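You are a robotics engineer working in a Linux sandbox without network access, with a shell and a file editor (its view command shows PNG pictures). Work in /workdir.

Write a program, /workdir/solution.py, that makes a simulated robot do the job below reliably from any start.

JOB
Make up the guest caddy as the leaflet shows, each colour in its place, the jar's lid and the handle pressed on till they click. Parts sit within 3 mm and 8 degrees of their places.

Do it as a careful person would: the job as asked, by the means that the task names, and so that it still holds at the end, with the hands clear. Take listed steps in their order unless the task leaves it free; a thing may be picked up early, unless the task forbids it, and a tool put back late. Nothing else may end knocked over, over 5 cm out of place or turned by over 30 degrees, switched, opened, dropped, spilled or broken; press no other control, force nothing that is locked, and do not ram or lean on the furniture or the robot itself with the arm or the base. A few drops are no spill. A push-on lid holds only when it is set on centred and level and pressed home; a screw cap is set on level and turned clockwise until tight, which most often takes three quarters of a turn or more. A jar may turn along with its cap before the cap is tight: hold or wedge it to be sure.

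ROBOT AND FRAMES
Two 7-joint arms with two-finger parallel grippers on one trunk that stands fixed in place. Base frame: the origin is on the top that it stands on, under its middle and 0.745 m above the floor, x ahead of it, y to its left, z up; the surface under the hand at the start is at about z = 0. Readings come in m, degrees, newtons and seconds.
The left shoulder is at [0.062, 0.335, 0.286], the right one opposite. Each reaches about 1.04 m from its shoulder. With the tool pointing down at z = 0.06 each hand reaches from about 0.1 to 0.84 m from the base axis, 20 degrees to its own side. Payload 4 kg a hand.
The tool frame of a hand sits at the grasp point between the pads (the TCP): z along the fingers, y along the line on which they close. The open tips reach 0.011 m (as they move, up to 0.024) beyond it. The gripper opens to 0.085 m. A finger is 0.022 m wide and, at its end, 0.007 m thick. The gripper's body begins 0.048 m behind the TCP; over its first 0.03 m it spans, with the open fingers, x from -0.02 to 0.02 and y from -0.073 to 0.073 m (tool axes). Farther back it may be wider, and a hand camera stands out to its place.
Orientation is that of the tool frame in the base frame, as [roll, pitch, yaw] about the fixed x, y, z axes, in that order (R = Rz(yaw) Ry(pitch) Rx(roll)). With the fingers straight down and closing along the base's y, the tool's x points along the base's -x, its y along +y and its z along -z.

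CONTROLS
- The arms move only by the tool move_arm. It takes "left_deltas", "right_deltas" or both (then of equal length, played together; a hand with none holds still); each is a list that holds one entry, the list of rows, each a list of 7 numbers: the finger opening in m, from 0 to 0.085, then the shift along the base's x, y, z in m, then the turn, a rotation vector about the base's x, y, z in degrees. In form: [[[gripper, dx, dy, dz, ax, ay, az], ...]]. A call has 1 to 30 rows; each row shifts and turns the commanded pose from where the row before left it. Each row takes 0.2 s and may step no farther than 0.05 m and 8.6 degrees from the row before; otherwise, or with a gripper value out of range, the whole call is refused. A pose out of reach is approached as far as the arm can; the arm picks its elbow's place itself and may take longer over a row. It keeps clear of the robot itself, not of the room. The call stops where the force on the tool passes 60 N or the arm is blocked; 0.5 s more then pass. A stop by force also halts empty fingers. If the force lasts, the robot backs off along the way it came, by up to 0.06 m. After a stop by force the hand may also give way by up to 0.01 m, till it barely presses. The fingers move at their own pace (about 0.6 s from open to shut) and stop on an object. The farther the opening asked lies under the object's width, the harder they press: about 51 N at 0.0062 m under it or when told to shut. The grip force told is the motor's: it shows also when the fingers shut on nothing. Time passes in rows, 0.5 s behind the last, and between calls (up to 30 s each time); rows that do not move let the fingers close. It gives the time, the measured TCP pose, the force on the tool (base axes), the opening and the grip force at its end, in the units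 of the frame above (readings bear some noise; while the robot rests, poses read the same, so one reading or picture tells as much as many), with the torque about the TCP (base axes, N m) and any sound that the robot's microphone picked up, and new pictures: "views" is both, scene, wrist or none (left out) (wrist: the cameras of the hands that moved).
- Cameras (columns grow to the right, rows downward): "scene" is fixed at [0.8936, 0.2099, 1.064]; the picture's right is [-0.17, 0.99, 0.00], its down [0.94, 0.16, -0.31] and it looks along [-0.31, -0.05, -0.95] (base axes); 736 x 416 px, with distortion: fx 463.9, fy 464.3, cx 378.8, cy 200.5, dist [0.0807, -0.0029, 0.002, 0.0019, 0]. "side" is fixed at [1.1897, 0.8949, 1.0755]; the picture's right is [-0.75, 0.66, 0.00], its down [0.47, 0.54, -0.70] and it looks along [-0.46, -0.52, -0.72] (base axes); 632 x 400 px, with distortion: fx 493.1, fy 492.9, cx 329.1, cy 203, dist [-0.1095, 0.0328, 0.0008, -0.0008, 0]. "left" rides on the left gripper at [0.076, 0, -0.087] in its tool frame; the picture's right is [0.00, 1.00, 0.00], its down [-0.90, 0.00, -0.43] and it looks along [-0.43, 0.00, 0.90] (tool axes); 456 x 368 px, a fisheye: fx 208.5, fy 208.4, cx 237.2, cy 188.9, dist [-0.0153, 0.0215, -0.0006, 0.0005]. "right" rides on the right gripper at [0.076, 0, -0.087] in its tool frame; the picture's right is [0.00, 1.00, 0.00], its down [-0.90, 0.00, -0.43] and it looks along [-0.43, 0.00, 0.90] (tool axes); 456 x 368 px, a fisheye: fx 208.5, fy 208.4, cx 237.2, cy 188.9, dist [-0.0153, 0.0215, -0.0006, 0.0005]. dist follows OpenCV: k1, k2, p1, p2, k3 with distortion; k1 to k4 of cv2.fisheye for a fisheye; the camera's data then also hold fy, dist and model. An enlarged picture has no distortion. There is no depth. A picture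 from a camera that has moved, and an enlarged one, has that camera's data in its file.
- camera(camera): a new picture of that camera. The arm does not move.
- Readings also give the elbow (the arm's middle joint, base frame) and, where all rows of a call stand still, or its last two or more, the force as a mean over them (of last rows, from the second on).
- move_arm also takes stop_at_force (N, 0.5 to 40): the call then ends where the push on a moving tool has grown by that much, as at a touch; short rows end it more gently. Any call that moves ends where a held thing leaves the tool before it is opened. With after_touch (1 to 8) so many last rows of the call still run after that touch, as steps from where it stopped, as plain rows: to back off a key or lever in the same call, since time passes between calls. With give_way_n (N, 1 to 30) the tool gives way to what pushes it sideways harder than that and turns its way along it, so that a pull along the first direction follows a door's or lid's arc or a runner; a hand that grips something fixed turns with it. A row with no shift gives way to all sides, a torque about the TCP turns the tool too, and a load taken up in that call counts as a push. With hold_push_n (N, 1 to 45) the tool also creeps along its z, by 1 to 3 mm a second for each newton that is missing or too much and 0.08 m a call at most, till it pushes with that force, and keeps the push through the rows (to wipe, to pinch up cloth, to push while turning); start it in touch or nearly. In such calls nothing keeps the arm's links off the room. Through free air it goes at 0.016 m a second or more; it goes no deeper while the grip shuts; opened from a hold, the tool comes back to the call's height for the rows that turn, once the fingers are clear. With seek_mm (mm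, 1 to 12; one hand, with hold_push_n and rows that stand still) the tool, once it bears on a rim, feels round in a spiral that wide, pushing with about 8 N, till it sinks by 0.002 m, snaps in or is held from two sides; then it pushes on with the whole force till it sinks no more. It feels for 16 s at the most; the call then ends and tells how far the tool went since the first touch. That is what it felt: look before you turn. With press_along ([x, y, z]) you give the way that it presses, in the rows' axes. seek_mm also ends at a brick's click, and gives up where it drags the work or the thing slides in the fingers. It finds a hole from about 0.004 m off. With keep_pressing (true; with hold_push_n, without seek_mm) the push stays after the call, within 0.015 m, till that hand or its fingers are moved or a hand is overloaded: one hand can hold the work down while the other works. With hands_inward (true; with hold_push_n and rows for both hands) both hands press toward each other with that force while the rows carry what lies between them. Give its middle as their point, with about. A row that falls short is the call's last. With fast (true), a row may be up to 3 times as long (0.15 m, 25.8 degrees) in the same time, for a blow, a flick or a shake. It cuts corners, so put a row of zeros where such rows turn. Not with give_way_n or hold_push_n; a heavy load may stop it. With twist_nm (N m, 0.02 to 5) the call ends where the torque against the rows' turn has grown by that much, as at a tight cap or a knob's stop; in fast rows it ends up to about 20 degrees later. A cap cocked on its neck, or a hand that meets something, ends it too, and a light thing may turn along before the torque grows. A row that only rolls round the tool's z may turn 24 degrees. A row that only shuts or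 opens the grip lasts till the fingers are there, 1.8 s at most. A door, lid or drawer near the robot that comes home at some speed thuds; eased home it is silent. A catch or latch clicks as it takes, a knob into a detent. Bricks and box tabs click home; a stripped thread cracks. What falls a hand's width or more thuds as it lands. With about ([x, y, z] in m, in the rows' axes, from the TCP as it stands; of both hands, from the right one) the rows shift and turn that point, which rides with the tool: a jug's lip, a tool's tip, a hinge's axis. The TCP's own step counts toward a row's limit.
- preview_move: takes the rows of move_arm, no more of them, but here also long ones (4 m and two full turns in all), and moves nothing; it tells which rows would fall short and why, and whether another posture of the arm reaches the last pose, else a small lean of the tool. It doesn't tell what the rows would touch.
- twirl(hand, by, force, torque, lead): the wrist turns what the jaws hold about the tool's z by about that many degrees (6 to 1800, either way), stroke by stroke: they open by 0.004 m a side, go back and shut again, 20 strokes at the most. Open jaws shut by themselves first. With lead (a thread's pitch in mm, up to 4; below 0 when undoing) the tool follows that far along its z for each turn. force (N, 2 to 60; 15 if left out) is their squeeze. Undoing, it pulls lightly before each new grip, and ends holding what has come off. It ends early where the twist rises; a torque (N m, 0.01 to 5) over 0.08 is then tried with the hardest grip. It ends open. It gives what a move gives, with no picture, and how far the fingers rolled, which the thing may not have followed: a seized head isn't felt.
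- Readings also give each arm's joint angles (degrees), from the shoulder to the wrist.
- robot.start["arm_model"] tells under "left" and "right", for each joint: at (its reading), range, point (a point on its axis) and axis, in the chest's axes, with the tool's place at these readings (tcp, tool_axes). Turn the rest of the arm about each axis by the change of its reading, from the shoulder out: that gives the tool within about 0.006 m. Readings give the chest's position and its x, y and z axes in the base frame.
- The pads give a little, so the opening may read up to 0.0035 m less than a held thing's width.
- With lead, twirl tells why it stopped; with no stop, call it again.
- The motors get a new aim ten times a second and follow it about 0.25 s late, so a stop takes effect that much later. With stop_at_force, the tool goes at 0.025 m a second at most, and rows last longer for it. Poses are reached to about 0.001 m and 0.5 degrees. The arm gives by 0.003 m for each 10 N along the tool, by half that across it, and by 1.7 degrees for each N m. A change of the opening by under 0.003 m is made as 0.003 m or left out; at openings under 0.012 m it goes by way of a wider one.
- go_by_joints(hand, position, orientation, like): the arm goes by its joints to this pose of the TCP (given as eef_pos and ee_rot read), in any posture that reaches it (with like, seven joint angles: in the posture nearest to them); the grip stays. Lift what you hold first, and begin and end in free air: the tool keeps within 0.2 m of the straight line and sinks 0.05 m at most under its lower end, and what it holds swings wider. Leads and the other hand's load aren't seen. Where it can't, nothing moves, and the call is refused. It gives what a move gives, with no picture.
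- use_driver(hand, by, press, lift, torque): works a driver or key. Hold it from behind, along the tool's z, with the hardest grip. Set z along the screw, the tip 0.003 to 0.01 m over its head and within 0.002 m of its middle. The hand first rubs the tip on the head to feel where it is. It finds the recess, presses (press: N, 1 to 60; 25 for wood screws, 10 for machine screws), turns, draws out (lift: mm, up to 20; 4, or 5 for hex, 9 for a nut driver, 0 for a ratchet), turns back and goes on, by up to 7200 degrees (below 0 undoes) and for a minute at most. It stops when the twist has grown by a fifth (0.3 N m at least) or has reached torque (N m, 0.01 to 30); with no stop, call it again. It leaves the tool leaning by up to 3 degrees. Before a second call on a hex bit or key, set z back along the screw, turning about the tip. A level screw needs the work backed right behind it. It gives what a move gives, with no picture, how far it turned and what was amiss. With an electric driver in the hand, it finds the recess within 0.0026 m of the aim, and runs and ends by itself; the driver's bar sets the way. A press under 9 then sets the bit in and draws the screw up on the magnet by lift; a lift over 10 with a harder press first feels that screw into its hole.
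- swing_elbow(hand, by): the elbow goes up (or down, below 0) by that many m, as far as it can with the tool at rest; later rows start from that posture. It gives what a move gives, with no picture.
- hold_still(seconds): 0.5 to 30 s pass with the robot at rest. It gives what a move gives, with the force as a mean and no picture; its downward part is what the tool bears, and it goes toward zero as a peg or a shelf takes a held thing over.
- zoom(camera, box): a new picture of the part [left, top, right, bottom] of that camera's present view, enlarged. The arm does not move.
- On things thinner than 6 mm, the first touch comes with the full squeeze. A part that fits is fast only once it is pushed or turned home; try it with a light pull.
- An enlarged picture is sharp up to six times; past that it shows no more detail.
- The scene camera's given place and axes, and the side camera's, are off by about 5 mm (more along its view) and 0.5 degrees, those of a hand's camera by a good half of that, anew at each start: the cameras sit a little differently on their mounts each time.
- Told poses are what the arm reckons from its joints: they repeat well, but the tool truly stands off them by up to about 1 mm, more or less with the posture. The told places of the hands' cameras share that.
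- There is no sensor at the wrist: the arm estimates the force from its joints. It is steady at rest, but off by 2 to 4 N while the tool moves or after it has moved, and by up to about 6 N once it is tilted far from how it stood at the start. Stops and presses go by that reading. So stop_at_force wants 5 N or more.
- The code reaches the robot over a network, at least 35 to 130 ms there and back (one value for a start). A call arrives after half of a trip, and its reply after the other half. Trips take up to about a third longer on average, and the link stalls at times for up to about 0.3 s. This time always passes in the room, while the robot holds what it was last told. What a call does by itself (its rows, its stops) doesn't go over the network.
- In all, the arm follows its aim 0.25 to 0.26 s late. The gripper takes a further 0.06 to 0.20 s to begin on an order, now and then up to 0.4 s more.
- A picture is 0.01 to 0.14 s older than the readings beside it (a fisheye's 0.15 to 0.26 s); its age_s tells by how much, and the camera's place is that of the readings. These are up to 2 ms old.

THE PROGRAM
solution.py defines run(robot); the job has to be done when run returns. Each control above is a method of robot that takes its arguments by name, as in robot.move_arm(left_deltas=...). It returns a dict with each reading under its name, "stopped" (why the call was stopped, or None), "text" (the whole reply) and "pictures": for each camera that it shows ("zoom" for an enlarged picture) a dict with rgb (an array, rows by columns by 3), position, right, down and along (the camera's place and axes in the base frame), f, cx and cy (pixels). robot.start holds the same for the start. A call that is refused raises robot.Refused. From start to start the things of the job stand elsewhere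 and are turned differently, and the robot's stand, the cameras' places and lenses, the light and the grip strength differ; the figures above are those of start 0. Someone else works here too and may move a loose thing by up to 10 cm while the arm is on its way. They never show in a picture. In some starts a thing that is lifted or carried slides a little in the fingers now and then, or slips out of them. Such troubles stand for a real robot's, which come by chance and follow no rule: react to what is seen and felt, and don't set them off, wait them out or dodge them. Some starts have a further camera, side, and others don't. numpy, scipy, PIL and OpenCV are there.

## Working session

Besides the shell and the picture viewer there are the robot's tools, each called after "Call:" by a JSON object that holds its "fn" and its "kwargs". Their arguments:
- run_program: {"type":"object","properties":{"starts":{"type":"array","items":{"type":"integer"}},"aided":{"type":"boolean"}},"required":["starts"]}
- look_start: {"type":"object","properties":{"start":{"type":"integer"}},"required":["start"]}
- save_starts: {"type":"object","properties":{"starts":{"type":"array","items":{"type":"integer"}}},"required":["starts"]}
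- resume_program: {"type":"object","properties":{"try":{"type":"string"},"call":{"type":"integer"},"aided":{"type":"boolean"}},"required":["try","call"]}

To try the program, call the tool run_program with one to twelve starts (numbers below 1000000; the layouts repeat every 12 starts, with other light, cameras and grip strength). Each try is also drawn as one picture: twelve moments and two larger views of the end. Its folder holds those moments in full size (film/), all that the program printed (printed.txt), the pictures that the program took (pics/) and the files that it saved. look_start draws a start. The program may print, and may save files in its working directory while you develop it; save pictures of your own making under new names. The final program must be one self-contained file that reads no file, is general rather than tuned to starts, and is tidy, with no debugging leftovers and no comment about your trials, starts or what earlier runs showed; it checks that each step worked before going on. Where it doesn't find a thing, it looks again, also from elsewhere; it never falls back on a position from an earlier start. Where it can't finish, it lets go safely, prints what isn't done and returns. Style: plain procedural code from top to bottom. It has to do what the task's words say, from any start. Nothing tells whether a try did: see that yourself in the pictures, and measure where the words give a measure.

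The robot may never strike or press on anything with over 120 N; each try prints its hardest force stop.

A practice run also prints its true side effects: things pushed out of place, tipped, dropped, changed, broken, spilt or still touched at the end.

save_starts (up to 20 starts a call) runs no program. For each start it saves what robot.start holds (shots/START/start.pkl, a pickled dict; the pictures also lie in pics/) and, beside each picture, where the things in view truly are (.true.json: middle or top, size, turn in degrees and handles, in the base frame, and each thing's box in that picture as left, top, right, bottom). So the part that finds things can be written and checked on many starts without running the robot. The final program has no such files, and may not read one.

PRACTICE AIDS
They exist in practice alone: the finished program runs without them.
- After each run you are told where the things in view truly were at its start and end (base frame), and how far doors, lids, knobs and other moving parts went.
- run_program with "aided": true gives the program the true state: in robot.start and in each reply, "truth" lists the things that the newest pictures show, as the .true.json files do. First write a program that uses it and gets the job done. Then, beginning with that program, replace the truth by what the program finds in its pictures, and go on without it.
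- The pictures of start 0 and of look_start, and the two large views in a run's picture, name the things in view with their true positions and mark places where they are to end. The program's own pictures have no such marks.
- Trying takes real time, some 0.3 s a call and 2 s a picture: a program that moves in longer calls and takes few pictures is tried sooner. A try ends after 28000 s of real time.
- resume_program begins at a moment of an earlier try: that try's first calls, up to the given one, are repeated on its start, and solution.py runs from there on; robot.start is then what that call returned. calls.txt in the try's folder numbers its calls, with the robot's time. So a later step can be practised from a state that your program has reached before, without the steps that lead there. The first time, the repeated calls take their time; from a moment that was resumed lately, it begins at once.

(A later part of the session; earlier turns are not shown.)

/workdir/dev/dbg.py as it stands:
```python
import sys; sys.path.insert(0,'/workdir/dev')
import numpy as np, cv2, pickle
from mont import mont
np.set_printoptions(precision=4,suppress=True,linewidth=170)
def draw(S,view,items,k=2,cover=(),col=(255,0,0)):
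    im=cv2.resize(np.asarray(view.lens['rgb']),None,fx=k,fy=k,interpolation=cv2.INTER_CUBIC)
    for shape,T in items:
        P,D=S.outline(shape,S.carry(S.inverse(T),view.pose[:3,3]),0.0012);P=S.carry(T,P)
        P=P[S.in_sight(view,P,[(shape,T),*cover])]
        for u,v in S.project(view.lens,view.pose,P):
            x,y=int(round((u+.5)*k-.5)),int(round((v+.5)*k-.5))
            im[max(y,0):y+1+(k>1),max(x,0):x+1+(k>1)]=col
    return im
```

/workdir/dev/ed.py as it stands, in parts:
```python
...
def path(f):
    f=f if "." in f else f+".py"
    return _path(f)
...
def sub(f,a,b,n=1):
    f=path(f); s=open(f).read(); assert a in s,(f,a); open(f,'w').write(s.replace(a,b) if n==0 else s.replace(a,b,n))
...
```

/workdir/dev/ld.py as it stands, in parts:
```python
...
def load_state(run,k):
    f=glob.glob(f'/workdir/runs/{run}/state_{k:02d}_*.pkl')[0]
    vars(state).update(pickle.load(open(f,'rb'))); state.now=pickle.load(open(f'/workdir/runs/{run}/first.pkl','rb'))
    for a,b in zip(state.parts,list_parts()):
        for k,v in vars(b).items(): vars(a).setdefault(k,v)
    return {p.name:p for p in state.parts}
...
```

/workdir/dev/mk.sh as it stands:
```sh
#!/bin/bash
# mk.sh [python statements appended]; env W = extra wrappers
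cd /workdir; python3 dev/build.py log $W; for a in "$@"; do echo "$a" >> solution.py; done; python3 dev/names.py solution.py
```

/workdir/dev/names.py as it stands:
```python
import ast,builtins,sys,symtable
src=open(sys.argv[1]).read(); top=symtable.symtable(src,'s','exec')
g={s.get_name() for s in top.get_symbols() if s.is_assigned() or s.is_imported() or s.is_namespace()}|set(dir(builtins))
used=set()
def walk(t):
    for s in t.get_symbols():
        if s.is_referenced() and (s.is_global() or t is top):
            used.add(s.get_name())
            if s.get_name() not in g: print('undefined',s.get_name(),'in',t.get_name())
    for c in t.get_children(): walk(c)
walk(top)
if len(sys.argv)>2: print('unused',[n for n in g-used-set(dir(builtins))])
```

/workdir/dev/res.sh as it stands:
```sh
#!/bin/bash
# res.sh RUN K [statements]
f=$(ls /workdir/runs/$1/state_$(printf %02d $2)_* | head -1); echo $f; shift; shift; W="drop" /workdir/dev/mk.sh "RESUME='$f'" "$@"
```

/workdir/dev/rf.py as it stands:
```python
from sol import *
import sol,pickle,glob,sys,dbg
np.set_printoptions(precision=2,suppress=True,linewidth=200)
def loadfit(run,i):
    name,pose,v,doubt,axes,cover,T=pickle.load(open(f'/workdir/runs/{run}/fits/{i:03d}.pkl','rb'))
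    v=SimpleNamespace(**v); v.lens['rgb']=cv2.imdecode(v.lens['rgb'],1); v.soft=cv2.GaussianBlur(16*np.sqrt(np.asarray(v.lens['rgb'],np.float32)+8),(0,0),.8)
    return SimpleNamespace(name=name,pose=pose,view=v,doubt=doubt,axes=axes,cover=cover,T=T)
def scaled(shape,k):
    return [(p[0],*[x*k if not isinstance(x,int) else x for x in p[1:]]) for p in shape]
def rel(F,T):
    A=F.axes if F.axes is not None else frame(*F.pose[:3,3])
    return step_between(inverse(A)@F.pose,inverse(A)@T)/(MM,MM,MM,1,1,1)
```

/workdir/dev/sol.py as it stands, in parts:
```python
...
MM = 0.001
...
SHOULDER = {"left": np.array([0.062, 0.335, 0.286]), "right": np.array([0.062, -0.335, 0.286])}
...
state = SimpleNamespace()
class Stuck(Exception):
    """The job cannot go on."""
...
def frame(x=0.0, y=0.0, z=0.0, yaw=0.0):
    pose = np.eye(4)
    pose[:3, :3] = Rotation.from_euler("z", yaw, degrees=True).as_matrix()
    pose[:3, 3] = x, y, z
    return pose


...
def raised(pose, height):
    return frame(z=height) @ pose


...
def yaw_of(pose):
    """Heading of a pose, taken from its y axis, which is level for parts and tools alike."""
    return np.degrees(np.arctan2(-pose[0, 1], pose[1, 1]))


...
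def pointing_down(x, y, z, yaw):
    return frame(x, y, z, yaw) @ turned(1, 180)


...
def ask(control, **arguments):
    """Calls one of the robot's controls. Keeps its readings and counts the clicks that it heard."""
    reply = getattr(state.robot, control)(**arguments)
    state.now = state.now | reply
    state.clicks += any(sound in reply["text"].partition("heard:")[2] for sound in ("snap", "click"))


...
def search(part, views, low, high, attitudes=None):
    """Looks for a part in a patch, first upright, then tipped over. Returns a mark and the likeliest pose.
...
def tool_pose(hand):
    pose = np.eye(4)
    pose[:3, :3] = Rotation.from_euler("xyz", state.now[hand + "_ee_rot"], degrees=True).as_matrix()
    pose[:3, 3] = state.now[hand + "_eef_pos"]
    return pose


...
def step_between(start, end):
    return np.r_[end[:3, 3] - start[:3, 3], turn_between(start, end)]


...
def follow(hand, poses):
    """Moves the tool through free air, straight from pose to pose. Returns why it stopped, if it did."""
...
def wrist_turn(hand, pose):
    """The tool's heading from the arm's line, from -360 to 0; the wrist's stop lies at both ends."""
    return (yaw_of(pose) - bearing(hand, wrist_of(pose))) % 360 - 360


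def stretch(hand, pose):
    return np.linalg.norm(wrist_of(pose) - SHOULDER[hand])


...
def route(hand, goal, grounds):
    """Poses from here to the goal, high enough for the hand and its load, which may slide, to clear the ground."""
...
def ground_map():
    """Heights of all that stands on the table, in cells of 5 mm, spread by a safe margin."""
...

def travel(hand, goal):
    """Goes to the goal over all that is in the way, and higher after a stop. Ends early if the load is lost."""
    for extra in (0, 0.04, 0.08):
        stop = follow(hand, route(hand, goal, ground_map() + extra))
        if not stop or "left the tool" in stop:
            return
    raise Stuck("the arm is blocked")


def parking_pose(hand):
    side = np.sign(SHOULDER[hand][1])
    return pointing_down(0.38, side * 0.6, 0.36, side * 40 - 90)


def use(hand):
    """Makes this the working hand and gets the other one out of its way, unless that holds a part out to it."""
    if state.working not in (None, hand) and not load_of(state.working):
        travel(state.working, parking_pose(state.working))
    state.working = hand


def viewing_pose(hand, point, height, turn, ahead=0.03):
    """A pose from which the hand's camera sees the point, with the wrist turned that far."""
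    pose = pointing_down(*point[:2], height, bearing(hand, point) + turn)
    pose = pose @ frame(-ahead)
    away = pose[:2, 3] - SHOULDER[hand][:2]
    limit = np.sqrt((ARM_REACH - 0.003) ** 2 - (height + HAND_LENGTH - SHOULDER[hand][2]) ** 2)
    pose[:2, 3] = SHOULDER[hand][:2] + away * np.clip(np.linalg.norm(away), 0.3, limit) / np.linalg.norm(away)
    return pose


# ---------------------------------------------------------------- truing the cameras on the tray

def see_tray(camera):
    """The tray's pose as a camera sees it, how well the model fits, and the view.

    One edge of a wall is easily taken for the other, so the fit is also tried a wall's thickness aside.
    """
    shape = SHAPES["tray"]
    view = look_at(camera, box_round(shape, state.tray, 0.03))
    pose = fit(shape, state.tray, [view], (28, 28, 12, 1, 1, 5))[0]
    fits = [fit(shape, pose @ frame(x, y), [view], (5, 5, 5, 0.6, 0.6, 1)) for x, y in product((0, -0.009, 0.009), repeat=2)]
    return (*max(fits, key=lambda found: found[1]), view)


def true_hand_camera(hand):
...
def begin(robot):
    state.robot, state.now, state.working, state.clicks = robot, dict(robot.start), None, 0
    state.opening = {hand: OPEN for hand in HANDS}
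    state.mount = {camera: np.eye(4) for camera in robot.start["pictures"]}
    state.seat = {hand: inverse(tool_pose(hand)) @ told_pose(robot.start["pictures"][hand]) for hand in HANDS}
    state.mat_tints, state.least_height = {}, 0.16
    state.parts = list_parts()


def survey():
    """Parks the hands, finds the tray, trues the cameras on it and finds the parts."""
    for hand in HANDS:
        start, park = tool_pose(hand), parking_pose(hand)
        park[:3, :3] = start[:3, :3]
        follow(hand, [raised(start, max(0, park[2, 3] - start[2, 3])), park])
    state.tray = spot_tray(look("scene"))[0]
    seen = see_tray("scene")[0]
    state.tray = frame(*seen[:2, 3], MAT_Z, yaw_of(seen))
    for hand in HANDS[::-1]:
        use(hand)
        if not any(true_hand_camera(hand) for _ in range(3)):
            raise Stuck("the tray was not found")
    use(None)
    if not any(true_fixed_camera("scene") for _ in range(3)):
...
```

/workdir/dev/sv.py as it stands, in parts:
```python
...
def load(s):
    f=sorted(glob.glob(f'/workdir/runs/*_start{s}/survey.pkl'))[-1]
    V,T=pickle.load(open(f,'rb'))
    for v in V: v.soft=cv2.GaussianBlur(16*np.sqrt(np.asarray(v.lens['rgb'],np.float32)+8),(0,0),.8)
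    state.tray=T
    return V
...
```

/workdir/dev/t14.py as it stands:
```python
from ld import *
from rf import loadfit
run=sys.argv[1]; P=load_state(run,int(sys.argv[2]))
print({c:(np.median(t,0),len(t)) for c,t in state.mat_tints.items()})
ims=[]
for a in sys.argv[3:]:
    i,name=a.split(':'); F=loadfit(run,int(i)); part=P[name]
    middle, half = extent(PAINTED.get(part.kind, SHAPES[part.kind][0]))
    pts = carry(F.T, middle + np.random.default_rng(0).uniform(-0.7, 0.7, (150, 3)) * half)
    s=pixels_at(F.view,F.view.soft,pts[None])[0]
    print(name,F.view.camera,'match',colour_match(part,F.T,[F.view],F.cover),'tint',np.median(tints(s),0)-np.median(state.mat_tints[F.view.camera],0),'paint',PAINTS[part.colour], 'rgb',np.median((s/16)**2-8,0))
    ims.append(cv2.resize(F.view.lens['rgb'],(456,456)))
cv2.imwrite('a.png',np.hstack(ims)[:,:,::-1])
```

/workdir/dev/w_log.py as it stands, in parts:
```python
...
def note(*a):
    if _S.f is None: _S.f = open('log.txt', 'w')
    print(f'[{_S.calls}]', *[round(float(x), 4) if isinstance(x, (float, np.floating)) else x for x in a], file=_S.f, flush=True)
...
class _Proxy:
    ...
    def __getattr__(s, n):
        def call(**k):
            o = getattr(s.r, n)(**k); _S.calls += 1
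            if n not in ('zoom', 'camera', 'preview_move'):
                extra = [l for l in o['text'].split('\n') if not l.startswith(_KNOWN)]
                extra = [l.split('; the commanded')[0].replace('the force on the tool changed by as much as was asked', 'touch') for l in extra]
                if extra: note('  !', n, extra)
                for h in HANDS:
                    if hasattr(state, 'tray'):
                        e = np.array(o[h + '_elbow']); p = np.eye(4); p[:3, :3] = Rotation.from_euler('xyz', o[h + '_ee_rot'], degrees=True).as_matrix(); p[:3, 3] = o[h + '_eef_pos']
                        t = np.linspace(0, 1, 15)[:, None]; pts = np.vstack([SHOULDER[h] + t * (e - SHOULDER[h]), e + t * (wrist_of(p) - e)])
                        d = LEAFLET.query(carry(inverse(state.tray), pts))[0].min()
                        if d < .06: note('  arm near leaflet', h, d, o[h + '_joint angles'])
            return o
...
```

```bash
cd /workdir/dev && python3 t14.py 029_start1014 3 "24:left bottle block" "26:right bottle block" "31:toothbrush block" "1:long divider"; grep -n "fit .* grip" ../runs/029_start1014/log.txt | cut -c1-90 | sed -n 40,80p
```

```text
{'right': (array([-0.1 , -0.09,  9.79], dtype=float32), 192), 'left': (array([-0.02, -0.18,  9.96], dtype=float32), 192), 'scene': (array([-0.06, -0.1 , 10.07], dtype=float32), 48)}
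left bottle block left match 0.0 tint [ 0.13 -0.01 -0.48] paint (0.34, -0.12, -0.25) rgb [51.36 44.54 35.47]
right bottle block left match 0.44242744507118154 tint [ 0.34 -0.11 -0.13] paint (0.34, -0.12, -0.25) rgb [95.06 64.63 44.95]
toothbrush block left match 0.6096185962822692 tint [ 0.06  0.09 -0.52] paint (0.06, 0.1, -0.3) rgb [50.02 42.93 33.28]
long divider right match 0.7359422712060477 tint [ 0.22 -0.22  0.74] paint (0.22, -0.25, 0.42) rgb [166.91 146.65 105.12]
220:[578]    fit 63 grip brush block 0.77 [ 0.03 -0.1   0.01  0.01 -0.06 -0.09]
221:[578]    fit 64 grip brush block 0.88 [ 0.28  0.43  0.    0.   -0.    0.06]
227:[602]    fit 65 grip brush block 0.88 [-0.39 -0.16 -0.43  0.03 -0.09 -0.04]
228:[602]    fit 66 grip brush block 0.77 [ 0.04 -0.07  0.06 -0.01 -0.05 -0.08]
236:[628]    fit 67 grip dish 1.0 [ 0.71  0.56  2.04 -0.06 -0.04  0.07]
242:[656]    fit 68 grip dish 1.0 [-0.32 -0.16  0.45  0.02  0.02  0.03]
248:[682]    fit 69 grip dish 0.99 [ 0.1   0.39 -0.2   0.07 -0.05  0.01]
254:[708]    fit 70 grip dish 0.99 [ 0.21  0.25  0.06  0.24  0.1  -0.02]
260:[734]    fit 71 grip dish 0.99 [ 0.02  0.28 -0.02  0.09 -0.    0.02]
266:[760]    fit 72 grip dish 0.99 [-0.15 -0.01  0.12  0.08  0.   -0.  ]
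272:[786]    fit 73 grip dish 1.0 [ 0.11  0.27  0.08  0.1   0.   -0.  ]
278:[812]    fit 74 grip dish 1.0 [0.13 0.05 0.22 0.08 0.03 0.01]
284:[838]    fit 75 grip dish 1.0 [ 0.11  0.34  0.16  0.09  0.03 -0.  ]
290:[862]    fit 76 grip dish 0.99 [ 0.17  0.32 -0.06  0.1   0.   -0.  ]
296:[886]    fit 77 grip dish 0.99 [ 0.18 -0.12 -0.1   0.12  0.02 -0.  ]
302:[912]    fit 78 grip dish 0.99 [-0.36  0.02  0.27  0.1   0.02 -0.02]
308:[936]    fit 79 grip dish 0.99 [ 0.03  0.08  0.34  0.09 -0.01 -0.02]
314:[960]    fit 80 grip dish 0.98 [ 0.17  0.15 -0.04  0.11  0.04  0.01]
322:[984]    fit 81 grip bottle 0.95 [ 0.94  0.16  0.14 -0.1  -0.16 -0.  ]
328:[1018]    fit 82 grip bottle 0.88 [ 0.03 -1.9  -0.35 -0.12 -0.23 -0.  ]
334:[1051]    fit 83 grip bottle 0.9 [-0.21 -1.72 -0.42 -0.15 -0.16 -0.  ]
340:[1084]    fit 84 grip bottle 0.88 [ 0.21 -1.75 -0.33 -0.08 -0.24 -0.  ]
346:[1117]    fit 85 grip bottle 0.86 [ 0.21 -1.72 -0.48 -0.1  -0.26 -0.  ]
352:[1150]    fit 86 grip bottle 0.88 [-0.04 -1.84 -0.47 -0.14 -0.22 -0.  ]
358:[1183]    fit 87 grip bottle 0.86 [ 0.33 -2.06 -0.32 -0.16 -0.23 -0.  ]
364:[1216]    fit 88 grip bottle 0.86 [ 0.19 -1.76 -0.43 -0.09 -0.24 -0.  ]
370:[1249]    fit 89 grip bottle 0.88 [-0.01 -1.91 -0.42 -0.09 -0.27 -0.  ]
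376:[1282]    fit 90 grip bottle 0.84 [ 0.24 -2.02 -0.38 -0.12 -0.23 -0.  ]
387:[1328]    fit 91 grip bottle 0.86 [-0.37 -1.97 -1.21 -0.23 -0.55 -0.  ]
393:[1361]    fit 92 grip bottle 0.88 [ 0.31 -1.8  -0.33 -0.14 -0.21 -0.  ]
399:[1394]    fit 93 grip bottle 0.87 [ 0.21 -1.89 -0.33 -0.13 -0.21 -0.  ]
405:[1427]    fit 94 grip bottle 0.86 [ 0.34 -1.86 -0.37 -0.13 -0.22 -0.  ]
413:[1460]    fit 95 grip bottle 0.95 [ 0.29 -0.64  0.24 -0.05 -0.28 -0.  ]
419:[1491]    fit 96 grip bottle 0.91 [-1.3   0.63  0.14  0.25  0.19  0.  ]
434:[1530]    fit 97 grip bottle 0.91 [-0.29 -0.36 -1.23 -0.6   0.1   0.36]
448:[1575]    fit 98 grip bottle 1.0 [-1.54 -1.37 -0.91 -0.13  0.02  0.02]
461:[1621]    fit 99 grip brush block 0.88 [-1.29 -0.26 -0.46 -0.1   0.21 -0.08]
462:[1621]    fit 100 grip brush block 0.68 [-0.28  0.   -0.31 -0.07 -0.26  0.  ]
469:[1647]    fit 104 grip bottle 0.9 [-0.98 -0.69 -1.7  -0.73  0.13 -0.29]
475:[1676]    fit 107 grip bottle 0.88 [ 0.36  0.37  0.39 -0.   -0.06  0.21]
481:[1707]    fit 110 grip bottle 0.96 [-0.98 -0.01 -0.19 -0.19 -0.05  0.  ]
```

View /workdir/dev/a.png

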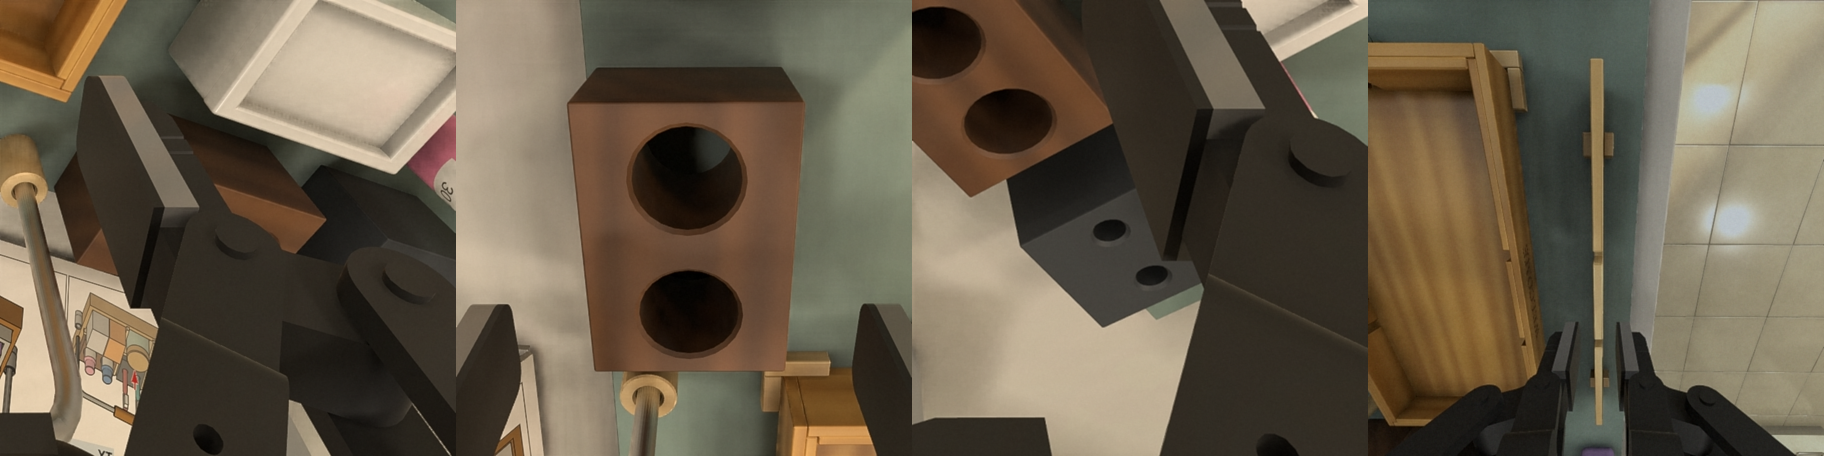

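```bash
cd /workdir/runs/029_start1014 && sed -n 84,92p log.txt | cut -c1-250; sed -n 124,134p log.txt | cut -c1-250; sed -n 232,244p log.txt | cut -c1-250;  sed -n 205,216p calls.txt | cut -c1-250; cd ../../dev; python3 - <<'E'
from ld import *
from rf import loadfit
P=load_state('029_start1014',3)
for i in (24,31,67,82):
    F=loadfit('029_start1014',i)
    for sh,pose,h in F.view.hands[:2]: print(i,h,pose[:3,3],Rotation.from_matrix(pose[:3,:3]).as_euler('xyz',degrees=True),wrist_turn(h,pose),stretch(h,pose))
    print(F.T[:3,3],yaw_of(F.T))
E
```

```text
[207]    fit 22 look_after short divider 0.96 [ 0.33 -0.71  0.33 -0.14  0.02  0.14]
[207]    fit 23 look_after short divider 0.97 [ 0.54 -1.    0.12 -0.46 -0.17  0.24]
[207] PLACE right short divider True [-0.05 -0.99 -0.61] in tray [ 0.67 32.27  5.38]
[207] STEP left bottle block t 364.3 real 545
[207] plan left bottle block place left 0.058 0.071 15.3059
[217]    fit 24 grip bottle block 1.0 [-0.04 -0.24 -0.25 -0.34 -0.09 -0.43]
[217]    fit 25 grip bottle block 0.68 [-15.6    0.16   0.24  -0.42  -0.02  -1.93]
[222]     search left bottle block 0.1044 0.428 [-141.18 -183.92   -0.74   -0.13    0.22  119.22]
[223]     search left bottle block 0.0881 0.5612 [-167.97 -198.1   -10.92   -0.02    0.34  123.67]
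[280]    fit 30 look_after bottle block 0.91 [ 0.26  0.38  0.31 -0.1  -0.    0.02]
[280] PLACE right bottle block True [0.3  0.25 0.18] in tray [-33.47  78.89   6.19]
[280] STEP toothbrush block t 470.5 real 687
[280] plan toothbrush block rest left 0.058 0.071 14.7836
[290]    fit 31 grip brush block 0.95 [ 0.32  0.09 -0.28 -0.05 -0.04 -0.03]
[290]    fit 32 grip brush block 0.8 [-0.21  0.05 -0.07  0.21  0.   -0.07]
[299] grip 51.3 0.1
[306]     search toothbrush block 0.7236 0.8812 [-107.66 -305.31   -0.24   -0.06   -0.1     0.04]
[306] find_again toothbrush block 0.9062 [-107.66 -305.31   -0.24   -0.06   -0.1     0.04]
[306]    TRUE toothbrush block [-107.71 -304.74   21.73] tilt 0 ('tilt', 0, 'miss', array([-0.4, -0.4, -0.1]))
[306] plan toothbrush block rest left 0.058 0.071 14.7843
[618]     search toothbrush block 0.8812 0.8491 [-106.98 -305.13   -0.12    0.11   -0.39   -0.02]
[618] find_again toothbrush block 0.8741 [-106.98 -305.13   -0.12    0.11   -0.39   -0.02]
[618]    TRUE toothbrush block [-107.71 -304.74   21.73] tilt 0 ('tilt', 0, 'miss', array([ 0.1, -0.7,  0. ]))
[618] plan soap dish place left 0.058 0.071 14.3037
[628]    fit 67 grip dish 1.0 [ 0.71  0.56  2.04 -0.06 -0.04  0.07]
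[639] grip 51.3 0.1
[646]     search soap dish 1.0432 1.0 [ -21.96 -214.83    2.08   -0.02    0.05   -0.03]
[646] find_again soap dish 1.025 [ -21.96 -214.83    2.08   -0.02    0.05   -0.03]
[646]    TRUE soap dish [ -22.32 -214.78   21.76] tilt 0 ('tilt', 0, 'miss', array([ 0.2, -0.3,  2.3]))
[646] plan soap dish place left 0.058 0.071 14.3064
[656]    fit 68 grip dish 1.0 [-0.32 -0.16  0.45  0.02  0.02  0.03]
[665] grip 51.3 0.1
[672]     search soap dish 1.0964 1.0 [ -22.08 -215.04    2.58    0.02    0.05    0.01]
205 363.2 s swing_elbow
206 364.3 s move_arm
207 364.4 s zoom
208 368.8 s move_arm
209 369.9 s swing_elbow
210 370.7 s move_arm
211 371.6 s swing_elbow
212 372.7 s move_arm
213 372.8 s zoom
214 372.9 s zoom
215 373.1 s zoom
216 373.2 s camera
24 left [0.4  0.04 0.14] [179.6  -0.1 -23.9] -162.15236714609426 0.4750852998285093
24 right [ 0.38 -0.6   0.36] [179.8   0.4  50.4] -90.28716092282639 0.5614551233298285
[ 0.24 -0.02  0.01] -45.410302592231076
31 left [0.36 0.03 0.18] [179.6  -0.3   7.5] -127.38103043273273 0.4659114308970175
31 right [ 0.38 -0.6   0.36] [179.8   0.4  50.4] -90.28716092282639 0.5614551233298285
[ 0.17 -0.09  0.01] -45.10874126084317
67 left [ 0.24 -0.06  0.28] [164.5  -8.4 -16. ] -136.29932558086685 0.4492076286852523
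67 right [ 0.38 -0.6   0.36] [179.8   0.4  50.4] -90.28716092282639 0.5614551233298285
[ 0.29 -0.09  0.01] -45.094644979688965
82 left [0.34 0.04 0.18] [-179.9   -0.4    2.9] -129.98523595988632 0.4514405983290389
82 right [ 0.38 -0.6   0.36] [180.    0.2  49.9] -90.60990315626043 0.5617823555484512
[ 0.32 -0.24  0.01] -45.10572525883491
```

```bash
cd /workdir/runs/029_start1014 && ls | head -60; ls film; ls pics | wc -l; head -c 600 printed.txt; grep -c "  !" log.txt; grep "  !" log.txt | cut -c1-200 | head -20
```

```text
calls.txt
failed_03.pkl
failed_05.pkl
failed_06.pkl
failed_09.pkl
film
film.png
first.pkl
fits
log.txt
pics
printed.txt
round_1.pkl
round_2.pkl
round_3.pkl
round_4.pkl
round_5.pkl
round_6.pkl
solution.py
state_00_call86.pkl
state_01_call121.pkl
state_02_call156.pkl
state_03_call207.pkl
state_04_call242.pkl
state_05_call280.pkl
state_06_call613.pkl
state_09_call971.pkl
state_10_call1438.pkl
state_13_call1735.pkl
state_15_call1766.pkl
state_16_call1833.pkl
state_17_call1864.pkl
state_18_call1903.pkl
00_0s.png
01_52s.png
02_143s.png
03_224s.png
04_447s.png
05_683s.png
06_933s.png
07_1150s.png
08_1569s.png
09_1931s.png
10_2508s.png
11_2751s.png
1096
FAILED there is no way to take the left bottle block
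FAILED the toothbrush block does not go into its place
FAILED the soap dish does not go into its place
FAILED the blue bottle does not go into its place
6
[188]   ! move_arm ['stopped in row 11 (left hand): touch']
[1787]   ! move_arm ['stopped in row 7 (left hand): touch']
[1827]   ! move_arm ['heard: snap', 'stopped in row 5 (left hand): touch']
[1970]   ! move_arm ['stopped in row 17 (left hand): touch']
[1982]   ! move_arm ['stopped in row 5 (left hand): touch']
[1989]   ! move_arm ['heard: snap']
```

```bash
cd /workdir && dev/res.sh 029_start1014 3 "STOP=4" "
_ask0=ask
def ask(control, **k):
    _ask0(control, **k)
    if control in ('move_arm','swing_elbow') and _S.calls<216: print(control, k.get('by'), len(k.get('left_deltas',[[]])[0]), state.now['stopped'], state.now['left_eef_pos'], state.now['left_ee_rot'], state.now['left_joint angles'], state.now['left_elbow'], [l for l in state.now['text'].split('\n') if not l.startswith(_KNOWN)])
    if _S.calls>=216: raise Stuck('probe')
"
```

```text
/workdir/runs/029_start1014/state_03_call207.pkl
```

Call:
{"fn": "resume_program", "kwargs": {"try": "029_start1014", "call": 207}}

```text
start 1014: the program ran to its end; ended at 377 s after 10 calls; force stops 0; side effects: none; picture: runs/030_start1014/film.png
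truly, at the start (base frame, m): long divider middle [0.55, -0.041, 0.029], turned 45.0 degrees; short divider middle [0.325, -0.177, 0.029], turned 45.0 degrees; short divider middle [0.686, 0.184, 0.029], turned 45.0 degrees; bottle block middle [0.242, -0.023, 0.034], turned 45.0 degrees; bottle block middle [0.532, 0.267, 0.034], turned 45.0 degrees; toothbrush block middle [0.171, -0.093, 0.034], turned 45.0 degrees; soap dish middle [0.295, -0.09, 0.034], turned 45.0 degrees; lavender soap middle [0.378, -0.209, 0.023], turned 45.0 degrees; travel shampoo bottle middle [0.161, -0.168, 0.054], turned 1.0 degrees; travel conditioner bottle middle [0.73, 0.327, 0.054], turned -147.0 degrees; travel body wash bottle middle [0.318, -0.236, 0.054], turned 119.0 degrees; travel lotion bottle middle [0.231, -0.127, 0.054], turned 11.0 degrees; travel toothbrush middle [0.624, 0.372, 0.076], turned 45.0 degrees; travel toothbrush middle [0.693, 0.371, 0.076], turned 45.0 degrees; bath cap carton middle [0.593, 0.329, 0.047], turned 45.0 degrees; nail kit carton middle [0.694, 0.12, 0.047], turned -46.0 degrees
truly, at the end (base frame, m): long divider middle [0.463, 0.046, 0.035], turned 45.0 degrees; short divider middle [0.441, 0.022, 0.035], turned -45.0 degrees; short divider middle [0.487, 0.069, 0.035], turned -45.0 degrees; bottle block middle [0.242, -0.023, 0.034], turned 45.0 degrees; bottle block middle [0.532, 0.267, 0.034], turned 45.0 degrees; toothbrush block middle [0.171, -0.093, 0.034], turned 45.0 degrees; soap dish middle [0.295, -0.09, 0.034], turned 45.0 degrees; lavender soap middle [0.378, -0.209, 0.023], turned 45.0 degrees; travel shampoo bottle middle [0.161, -0.168, 0.054], turned 1.0 degrees; travel conditioner bottle middle [0.73, 0.327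, 0.054], turned -147.0 degrees; travel body wash bottle middle [0.318, -0.236, 0.054], turned 119.0 degrees; travel lotion bottle middle [0.231, -0.127, 0.054], turned 11.0 degrees; travel toothbrush middle [0.624, 0.372, 0.076], turned 45.0 degrees; travel toothbrush middle [0.693, 0.37, 0.076], turned 45.0 degrees; bath cap carton middle [0.593, 0.329, 0.047], turned 45.0 degrees; nail kit carton middle [0.694, 0.12, 0.047], turned -46.0 degrees
move_arm None 16 None [0.3928, 0.0355, 0.1396] [179.7, -0.1, -24.0] [175.5, -60.0, 94.8, 103.1, 61.4, 79.1, -70.7] [0.4212, 0.3459, 0.501] []
swing_elbow 0.14976808741264672 0 None [0.3931, 0.0356, 0.1398] [179.7, -0.1, -23.9] [175.5, -60.0, 94.8, 103.1, 61.4, 79.1, -70.7] [0.421, 0.3459, 0.502] []
move_arm None 19 None [0.3893, 0.0349, 0.1405] [179.5, -0.3, -27.1] [175.5, -59.4, 95.0, 103.7, 61.0, 78.3, -67.8] [0.419, 0.346, 0.5052] []
swing_elbow 0.14739863125090735 0 None [0.3892, 0.0348, 0.1403] [179.4, -0.2, -27.1] [175.5, -59.5, 95.0, 103.7, 61.0, 78.3, -67.8] [0.419, 0.346, 0.5052] []
move_arm None 2 None [0.3892, 0.0348, 0.1404] [179.5, -0.3, -27.1] [175.5, -59.5, 95.0, 103.7, 61.0, 78.3, -67.8] [0.419, 0.346, 0.5052] []
Stopped: probe
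Not done: left bottle block, right bottle block, toothbrush block, soap dish, green bottle, yellow bottle, blue bottle, pink bottle, teal toothbrush, red toothbrush, jar, soap, jar's lid, orange carton, white carton, handle
```

```bash
cd /workdir && python3 - <<'E'
import pickle
f=pickle.load(open('runs/029_start1014/first.pkl','rb'))
for h in ('left','right'):
    m=f['arm_model'][h]
    print(h, m.keys() if hasattr(m,'keys') else type(m))
    for k,v in m.items():
        if isinstance(v,list) and isinstance(v[0],dict):
            for j in v: print('  ',j)
        else: print(k,v)
E
sed -n 40,84p runs/029_start1014/log.txt | grep -v " fit " | cut -c1-150
```

```text
left dict_keys(['at', 'range', 'point', 'axis', 'slides', 'tcp', 'tool_axes'])
at [123.92, -41.48, 77.34, 93.52, 40.62, 95.63, 134.23]
range [[-175.0, 175.0], [-126.0, 126.0], [-175.0, 175.0], [2.0, 145.0], [-175.0, 175.0], [-117.0, 117.0], [-175.0, 175.0]]
point [[0.06, 0.33, -0.1283], [0.0645, 0.327, 0.0], [0.1475, 0.4391, 0.1577], [0.2215, 0.5516, 0.3194], [0.3624, 0.3999, 0.3441], [0.4358, 0.3242, 0.3546], [0.436, 0.3243, 0.1871]]
axis [[0.0, 0.0, -1.0], [0.8299, -0.558, 0.0], [0.3696, 0.5496, 0.7492], [0.5897, 0.4844, -0.6462], [0.694, -0.7131, 0.0988], [0.7165, 0.6976, 0.0021], [0.002, 0.001, -1.0]]
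slides [False, False, False, False, False, False, False]
tcp [0.4363, 0.3244, 0.0451]
tool_axes [[-1.0, -0.0001, -0.002], [-0.0001, 1.0, 0.001], [0.002, 0.001, -1.0]]
right dict_keys(['at', 'range', 'point', 'axis', 'slides', 'tcp', 'tool_axes'])
at [17.86, 23.05, -21.09, 79.93, 8.3, 78.57, 140.94]
range [[-175.0, 175.0], [-126.0, 126.0], [-175.0, 175.0], [2.0, 145.0], [-175.0, 175.0], [-117.0, 117.0], [-175.0, 175.0]]
point [[0.06, -0.33, -0.1283], [0.0616, -0.3351, 0.0], [0.142, -0.3159, 0.1936], [0.2166, -0.2856, 0.3881], [0.3714, -0.1519, 0.3476], [0.4519, -0.0864, 0.3265], [0.4518, -0.0864, 0.1591]]
axis [[0.0, 0.0, 1.0], [-0.3068, 0.9518, 0.0], [-0.3727, -0.1201, -0.9202], [-0.6014, 0.7865, 0.1409], [-0.761, -0.6175, 0.1987], [-0.6302, 0.7764, -0.0006], [0.0, 0.0008, 1.0]]
slides [False, False, False, False, False, False, False]
tcp [0.4518, -0.0865, 0.017]
tool_axes [[-1.0, 0.0, 0.0], [0.0, 1.0, -0.0008], [0.0, -0.0008, -1.0]]
[83] found soap 0.9827 [ 120.5  -240.39   -0.41]
[84]     search jar's lid 1.1597 0.9027 [136.06 331.23   0.4    0.14  -0.28   0.  ]
[84] found jar's lid 0.9277 [136.06 331.23   0.4 ]
[85]     search orange carton 1.1485 0.9969 [-108.38  292.04    0.05   -0.02    0.35   -0.  ]
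[85] found orange carton 1.0219 [-108.38  292.04    0.05]
[86]     search white carton 0.9028 0.9938 [110.98 215.95   0.29   0.01   0.19  88.75]
[86] found white carton 1.0188 [110.98 215.95   0.29]
[86] STEP long divider t 125.1 real 331
[86] plan long divider place right 0.006 0.019 15.3152
[102] grip 5.9 38.2
[113] put long divider short -0.2015 slide 0.0 off [-0.1   0.12 -0.2  -0.23  0.1   0.07] [-0.6, 0.2, 5.4]
[121] PLACE long divider True [ 0.06  0.01 -0.39] in tray [0.04 0.05 5.61]
[121] STEP left short divider t 228.4 real 392
[121] plan left short divider place right 0.006 0.019 14.0534
[137] grip 5.9 38.5
[149] put left short divider short -0.0708 slide 0.0 off [ 0.56 -0.02 -0.07 -0.05 -0.02  0.12] [-0.9, -1.8, 5.7]
[156] PLACE left short divider True [-0.61  0.66  1.53] in tray [ -0.9  -32.96   7.53]
[156] STEP right short divider t 282.8 real 455
[156] plan right short divider place left 0.006 0.019 12.9213
[174] grip 5.9 38.2
[188]   ! move_arm ['stopped in row 11 (left hand): touch']
[188] put right short divider short 24.4313 slide 0.0 off [-0.19  0.13 24.43 -0.36 -0.3   0.18] [0.8, -0.3, 0.6]
[198] put right short divider short -0.1891 slide 0.0 off [-0.02 -0.02 -0.19  0.07 -0.36 -0.29] [-0.2, -0.9, 2.6]
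```

```bash
cd /workdir && python3 - <<'E'
import pickle,glob,re
seen={}
for f in glob.glob('runs/*/first.pkl')+glob.glob('shots/*/start.pkl'):
    m=re.search(r'start(\d+)/first|shots/(\d+)',f); n=int(m[1] or m[2])
    if n in seen: continue
    s=pickle.load(open(f,'rb')); seen[n]=s
for n in sorted(seen):
    s=seen[n]; print(n,[round(x) for x in s['left_joint angles']],[round(x,2) for x in s['left_eef_pos']],[round(x) for x in s['right_joint angles']],[round(x,2) for x in s['right_eef_pos']], {round(abs(s[h+'_ee_rot'][k])) for h in ('left','right') for k in range(3)})
E
```

```text
0 [23, 16, 57, 96, -14, 75, -144] [0.43, 0.46, 0.3] [50, 23, 2, 67, -1, 90, 132] [0.38, 0.03, 0.36] {0, 180}
1 [-33, 24, 9, 81, -4, 75, -138] [0.43, 0.63, 0.28] [-42, 36, -72, 87, 35, 82, 148] [0.5, -0.34, 0.28] {0, 180}
2 [-4, 9, -24, 101, 4, 71, 159] [0.4, 0.23, 0.29] [13, 24, -27, 82, 11, 77, 139] [0.45, -0.09, 0.29] {0, 180}
3 [17, 12, 50, 95, -10, 77, -146] [0.41, 0.47, 0.31] [48, 22, 0, 75, 0, 83, 133] [0.38, 0.02, 0.33] {0, 180}
4 [2, 17, 40, 95, -11, 72, -140] [0.42, 0.52, 0.28] [-44, 42, -81, 86, 41, 87, 143] [0.5, -0.34, 0.28] {0, 180}
5 [129, -44, 77, 91, 43, 99, 131] [0.45, 0.31, 0.34] [27, 13, -15, 88, 4, 79, 137] [0.37, -0.08, 0.33] {0, 180}
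6 [26, 25, 61, 81, -22, 86, -146] [0.49, 0.43, 0.33] [19, 23, -19, 80, 8, 78, 141] [0.45, -0.08, 0.3] {0, 180}
7 [12, 12, 48, 88, -9, 84, -144] [0.41, 0.5, 0.35] [52, 25, 4, 76, -2, 80, 132] [0.37, 0.04, 0.3] {0, 180}
8 [-32, 26, 11, 84, -5, 71, -136] [0.43, 0.63, 0.25] [52, 26, 2, 76, -1, 77, 130] [0.37, 0.05, 0.28] {0, 180}
9 [0, 23, 36, 77, -13, 84, -145] [0.48, 0.51, 0.33] [38, 29, 59, 94, -26, 72, -154] [0.5, -0.33, 0.24] {0, 180}
10 [-21, 25, 26, 86, -11, 72, -132] [0.43, 0.62, 0.26] [45, 23, -2, 88, 1, 70, 133] [0.38, 0.0, 0.25] {0, 180}
11 [-13, 18, 28, 89, -9, 75, -138] [0.42, 0.56, 0.29] [48, 24, 0, 78, 0, 78, 131] [0.38, 0.03, 0.3] {0, 180}
12 [-23, 23, 21, 78, -8, 80, -136] [0.44, 0.61, 0.31] [44, 22, -2, 87, 1, 71, 134] [0.38, -0.0, 0.26] {0, 180}
13 [-5, 26, 35, 86, -15, 73, -138] [0.47, 0.55, 0.26] [-44, 53, -94, 89, 53, 94, 133] [0.5, -0.33, 0.26] {0, 180}
14 [13, 18, 31, 87, -10, 77, -161] [0.48, 0.4, 0.3] [12, 23, -27, 84, 10, 76, 140] [0.45, -0.1, 0.29] {0, 180}
15 [13, 17, 47, 91, -12, 77, -144] [0.44, 0.48, 0.31] [47, 22, 0, 80, 0, 79, 133] [0.38, 0.01, 0.31] {0, 180}
16 [-36, 21, 8, 81, -3, 78, -136] [0.41, 0.63, 0.3] [-29, 26, -41, 91, 18, 69, 164] [0.5, -0.34, 0.24] {0, 180}
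17 [-56, 23, -92, 98, 23, 84, 141] [0.38, 0.27, 0.33] [-5, 22, -42, 95, 15, 69, 140] [0.43, -0.16, 0.26] {0, 180}
18 [58, 27, 85, 106, -28, 74, -145] [0.42, 0.34, 0.26] [19, 23, -21, 72, 8, 86, 141] [0.45, -0.08, 0.35] {0, 180}
19 [-12, 11, 29, 89, -6, 81, -139] [0.38, 0.55, 0.34] [52, 26, 2, 70, -1, 84, 129] [0.37, 0.06, 0.32] {0, 180}
20 [-20, 26, 22, 83, -10, 73, -137] [0.46, 0.6, 0.26] [47, 23, -1, 80, 0, 77, 132] [0.38, 0.02, 0.29] {0, 180}
21 [5, 15, 28, 98, -8, 68, -155] [0.44, 0.45, 0.26] [-43, 40, -73, 91, 39, 79, 145] [0.5, -0.34, 0.24] {0, 180}
22 [-4, 3, 20, 100, -1, 78, -156] [0.36, 0.46, 0.33] [51, 26, 0, 70, 0, 84, 129] [0.37, 0.06, 0.32] {0, 180}
23 [-5, 2, 16, 96, -1, 82, -160] [0.37, 0.44, 0.35] [46, 20, 1, 77, 0, 84, 134] [0.38, -0.0, 0.34] {0, 180}
24 [4, 22, 45, 81, -16, 83, -140] [0.47, 0.52, 0.32] [46, 22, 0, 86, 0, 72, 134] [0.38, -0.0, 0.27] {0, 180}
25 [-29, 24, 14, 82, -6, 75, -137] [0.43, 0.62, 0.28] [-44, 51, -89, 91, 51, 88, 134] [0.5, -0.34, 0.24] {0, 180}
26 [-3, 8, -21, 101, 3, 72, 161] [0.39, 0.24, 0.3] [11, 25, -30, 87, 13, 71, 137] [0.45, -0.1, 0.26] {0, 180}
27 [31, 9, 56, 102, -8, 73, -153] [0.39, 0.43, 0.3] [46, 22, 0, 82, 0, 77, 134] [0.38, 0.0, 0.3] {0, 180}
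28 [24, 20, 58, 102, -18, 69, -140] [0.42, 0.46, 0.25] [-44, 53, -93, 90, 53, 93, 132] [0.5, -0.34, 0.25] {0, 180}
29 [-32, 31, -66, 88, 29, 80, 143] [0.48, 0.26, 0.29] [8, 36, -35, 70, 20, 80, 139] [0.53, -0.1, 0.27] {0, 180}
30 [-46, 38, -94, 84, 38, 97, 137] [0.45, 0.3, 0.36] [43, 21, -2, 90, 1, 68, 135] [0.38, -0.02, 0.25] {0, 180}
31 [-8, 3, 15, 100, -1, 78, -157] [0.36, 0.45, 0.33] [47, 21, 1, 80, 0, 79, 134] [0.38, 0.0, 0.31] {0, 180}
32 [16, 11, 48, 89, -8, 84, -148] [0.41, 0.48, 0.35] [48, 25, 0, 82, 0, 73, 132] [0.38, 0.03, 0.27] {0, 180}
33 [-2, 21, 33, 76, -11, 86, -146] [0.48, 0.51, 0.34] [37, 28, 57, 94, -24, 72, -155] [0.5, -0.34, 0.24] {0, 180}
34 [13, 21, 52, 86, -17, 81, -140] [0.46, 0.5, 0.32] [47, 39, 1, 61, -1, 80, 134] [0.45, 0.09, 0.25] {0, 180}
1008 [-12, 15, 28, 93, -7, 74, -139] [0.4, 0.55, 0.29] [49, 23, 1, 73, 0, 84, 132] [0.38, 0.03, 0.33] {0, 180}
1009 [0, 18, 28, 93, -9, 71, -150] [0.45, 0.48, 0.27] [32, 23, 47, 90, -18, 74, -162] [0.5, -0.34, 0.27] {0, 180}
1010 [-47, 24, -84, 101, 24, 78, 138] [0.39, 0.25, 0.3] [10, 28, -42, 67, 18, 92, 132] [0.46, -0.06, 0.36] {0, 180}
1011 [-10, 8, 29, 93, -4, 80, -141] [0.37, 0.54, 0.33] [48, 38, 2, 59, -1, 82, 134] [0.45, 0.09, 0.26] {0, 180}
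1012 [6, 17, 44, 87, -12, 80, -142] [0.43, 0.51, 0.32] [-44, 54, -92, 91, 54, 92, 132] [0.5, -0.34, 0.24] {0, 180}
1013 [26, 28, 42, 86, -19, 74, -162] [0.53, 0.33, 0.26] [-4, 18, -40, 87, 12, 79, 144] [0.43, -0.16, 0.32] {0, 180}
1014 [124, -42, 77, 94, 41, 96, 134] [0.44, 0.32, 0.33] [18, 23, -21, 80, 8, 79, 141] [0.45, -0.09, 0.3] {0, 180}
1015 [-30, 22, 16, 82, -6, 78, -134] [0.41, 0.63, 0.3] [50, 22, 3, 73, -1, 85, 133] [0.38, 0.02, 0.34] {0, 180}
1016 [-26, 24, 17, 85, -7, 72, -136] [0.43, 0.61, 0.26] [48, 25, 0, 84, 0, 71, 132] [0.37, 0.03, 0.26] {0, 180}
1017 [-22, 26, 24, 77, -11, 79, -134] [0.45, 0.62, 0.29] [32, 26, 49, 94, -20, 70, -159] [0.5, -0.33, 0.24] {0, 180}
```

```bash
cd /workdir && cat dev/ed.py && python3 - <<'E'
import sys; sys.path.insert(0,'dev')
from ed import *
sub('30_motion','''def travel(hand, goal):
    """Goes to the goal over all that is in the way, and higher after a stop. Ends early if the load is lost."""
    for extra in (0, 0.04, 0.08):
        stop = follow(hand, route(hand, goal, ground_map() + extra))
        if not stop or "left the tool" in stop:
            return
    raise Stuck("the arm is blocked")


def parking_pose(hand):
    side = np.sign(SHOULDER[hand][1])
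    return pointing_down(0.38, side * 0.6, 0.36, side * 40 - 90)
''','''def parking_pose(hand):
    side = np.sign(SHOULDER[hand][1])
    return pointing_down(0.38, side * 0.6, 0.36, side * 40 - 90)


def unwind(hand):
    """Parks the hand and, if the arm has wound itself up, brings it by its joints into its plain posture."""
    start, park = tool_pose(hand), raised(parking_pose(hand), 0.08)
    plain = np.array([-40, 15, 0, 75, 0, 90, -90 * np.sign(SHOULDER[hand][1])])
    follow(hand, route(hand, park, ground_map() + 0.04) if state.tray is not None else
           [raised(start, park[2, 3] - start[2, 3]), frame(*(park - start)[:3, 3]) @ start])
    note('unwind', hand, state.now[hand + "_joint angles"])
    for height in (0, 0.08, 0.16):
        if np.abs(state.now[hand + "_joint angles"] - plain)[:6].max() > 60:
            with suppress(state.robot.Refused):
                ask("go_by_joints", hand=hand, position=raised(park, height)[:3, 3].tolist(), like=plain.tolist(),
                    orientation=Rotation.from_matrix(park[:3, :3]).as_euler("xyz", degrees=True).tolist())
            note('unwound', hand, state.now[hand + "_joint angles"])


def at_pose(hand, goal, within):
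    """Whether the tool is at a pose, to within so many mm and degrees."""
    return np.abs(step_between(tool_pose(hand), goal) / (MM, MM, MM, 1, 1, 1)).max() < within


def travel(hand, goal):
    """Goes to the goal over all that is in the way, and higher after a stop. Ends early if the load is lost."""
    for extra in (0, 0.04, 0.08):
        stop = follow(hand, route(hand, goal, ground_map() + extra))
        note('   at', hand, np.abs(step_between(tool_pose(hand), goal) / (MM, MM, MM, 1, 1, 1)).max(), state.now[hand + "_joint angles"])
        if not stop and not extra and not at_pose(hand, goal, 12):
            unwind(hand)
        elif not stop or "left the tool" in stop:
            return
    raise Stuck("the arm is blocked")
''')
sub('50_job','''        start, park = tool_pose(hand), parking_pose(hand)
        park[:3, :3] = start[:3, :3]
        follow(hand, [raised(start, max(0, park[2, 3] - start[2, 3])), park])
''','''        unwind(hand)
''')
sub('50_job','state.mat_tints, state.least_height = {}, 0.16','state.tray, state.mat_tints, state.least_height = None, {}, 0.16')
E
sed -i "s/if hasattr(state, 'tray'):/if getattr(state, 'tray', None) is not None:/" dev/w_log.py
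dev/mk.sh "
_ask0=ask
def ask(control, **k):
    try: _ask0(control, **k)
    except Exception as e: print('REFUSED', e); raise
    if control=='go_by_joints': print(state.now['text'][:700])
def spot_tray(v):
    for h in HANDS: print(state.now[h+'_joint angles'], state.now[h+'_eef_pos'], state.now[h+'_ee_rot'])
    raise Stuck('probe')
"
```

```text
import os
def path(f):
    f=f if "." in f else f+".py"
    return _path(f)
def _path(f): return '/workdir/'+f if os.path.exists('/workdir/'+f) else '/workdir/src/'+f
def sub(f,a,b,n=1):
    f=path(f); s=open(f).read(); assert a in s,(f,a); open(f,'w').write(s.replace(a,b) if n==0 else s.replace(a,b,n))
def cut(f,a,b,new):
    f=path(f); s=open(f).read(); i=s.index(a); j=s.index(b,i) if b else len(s); open(f,'w').write(s[:i]+new+s[j:])
```

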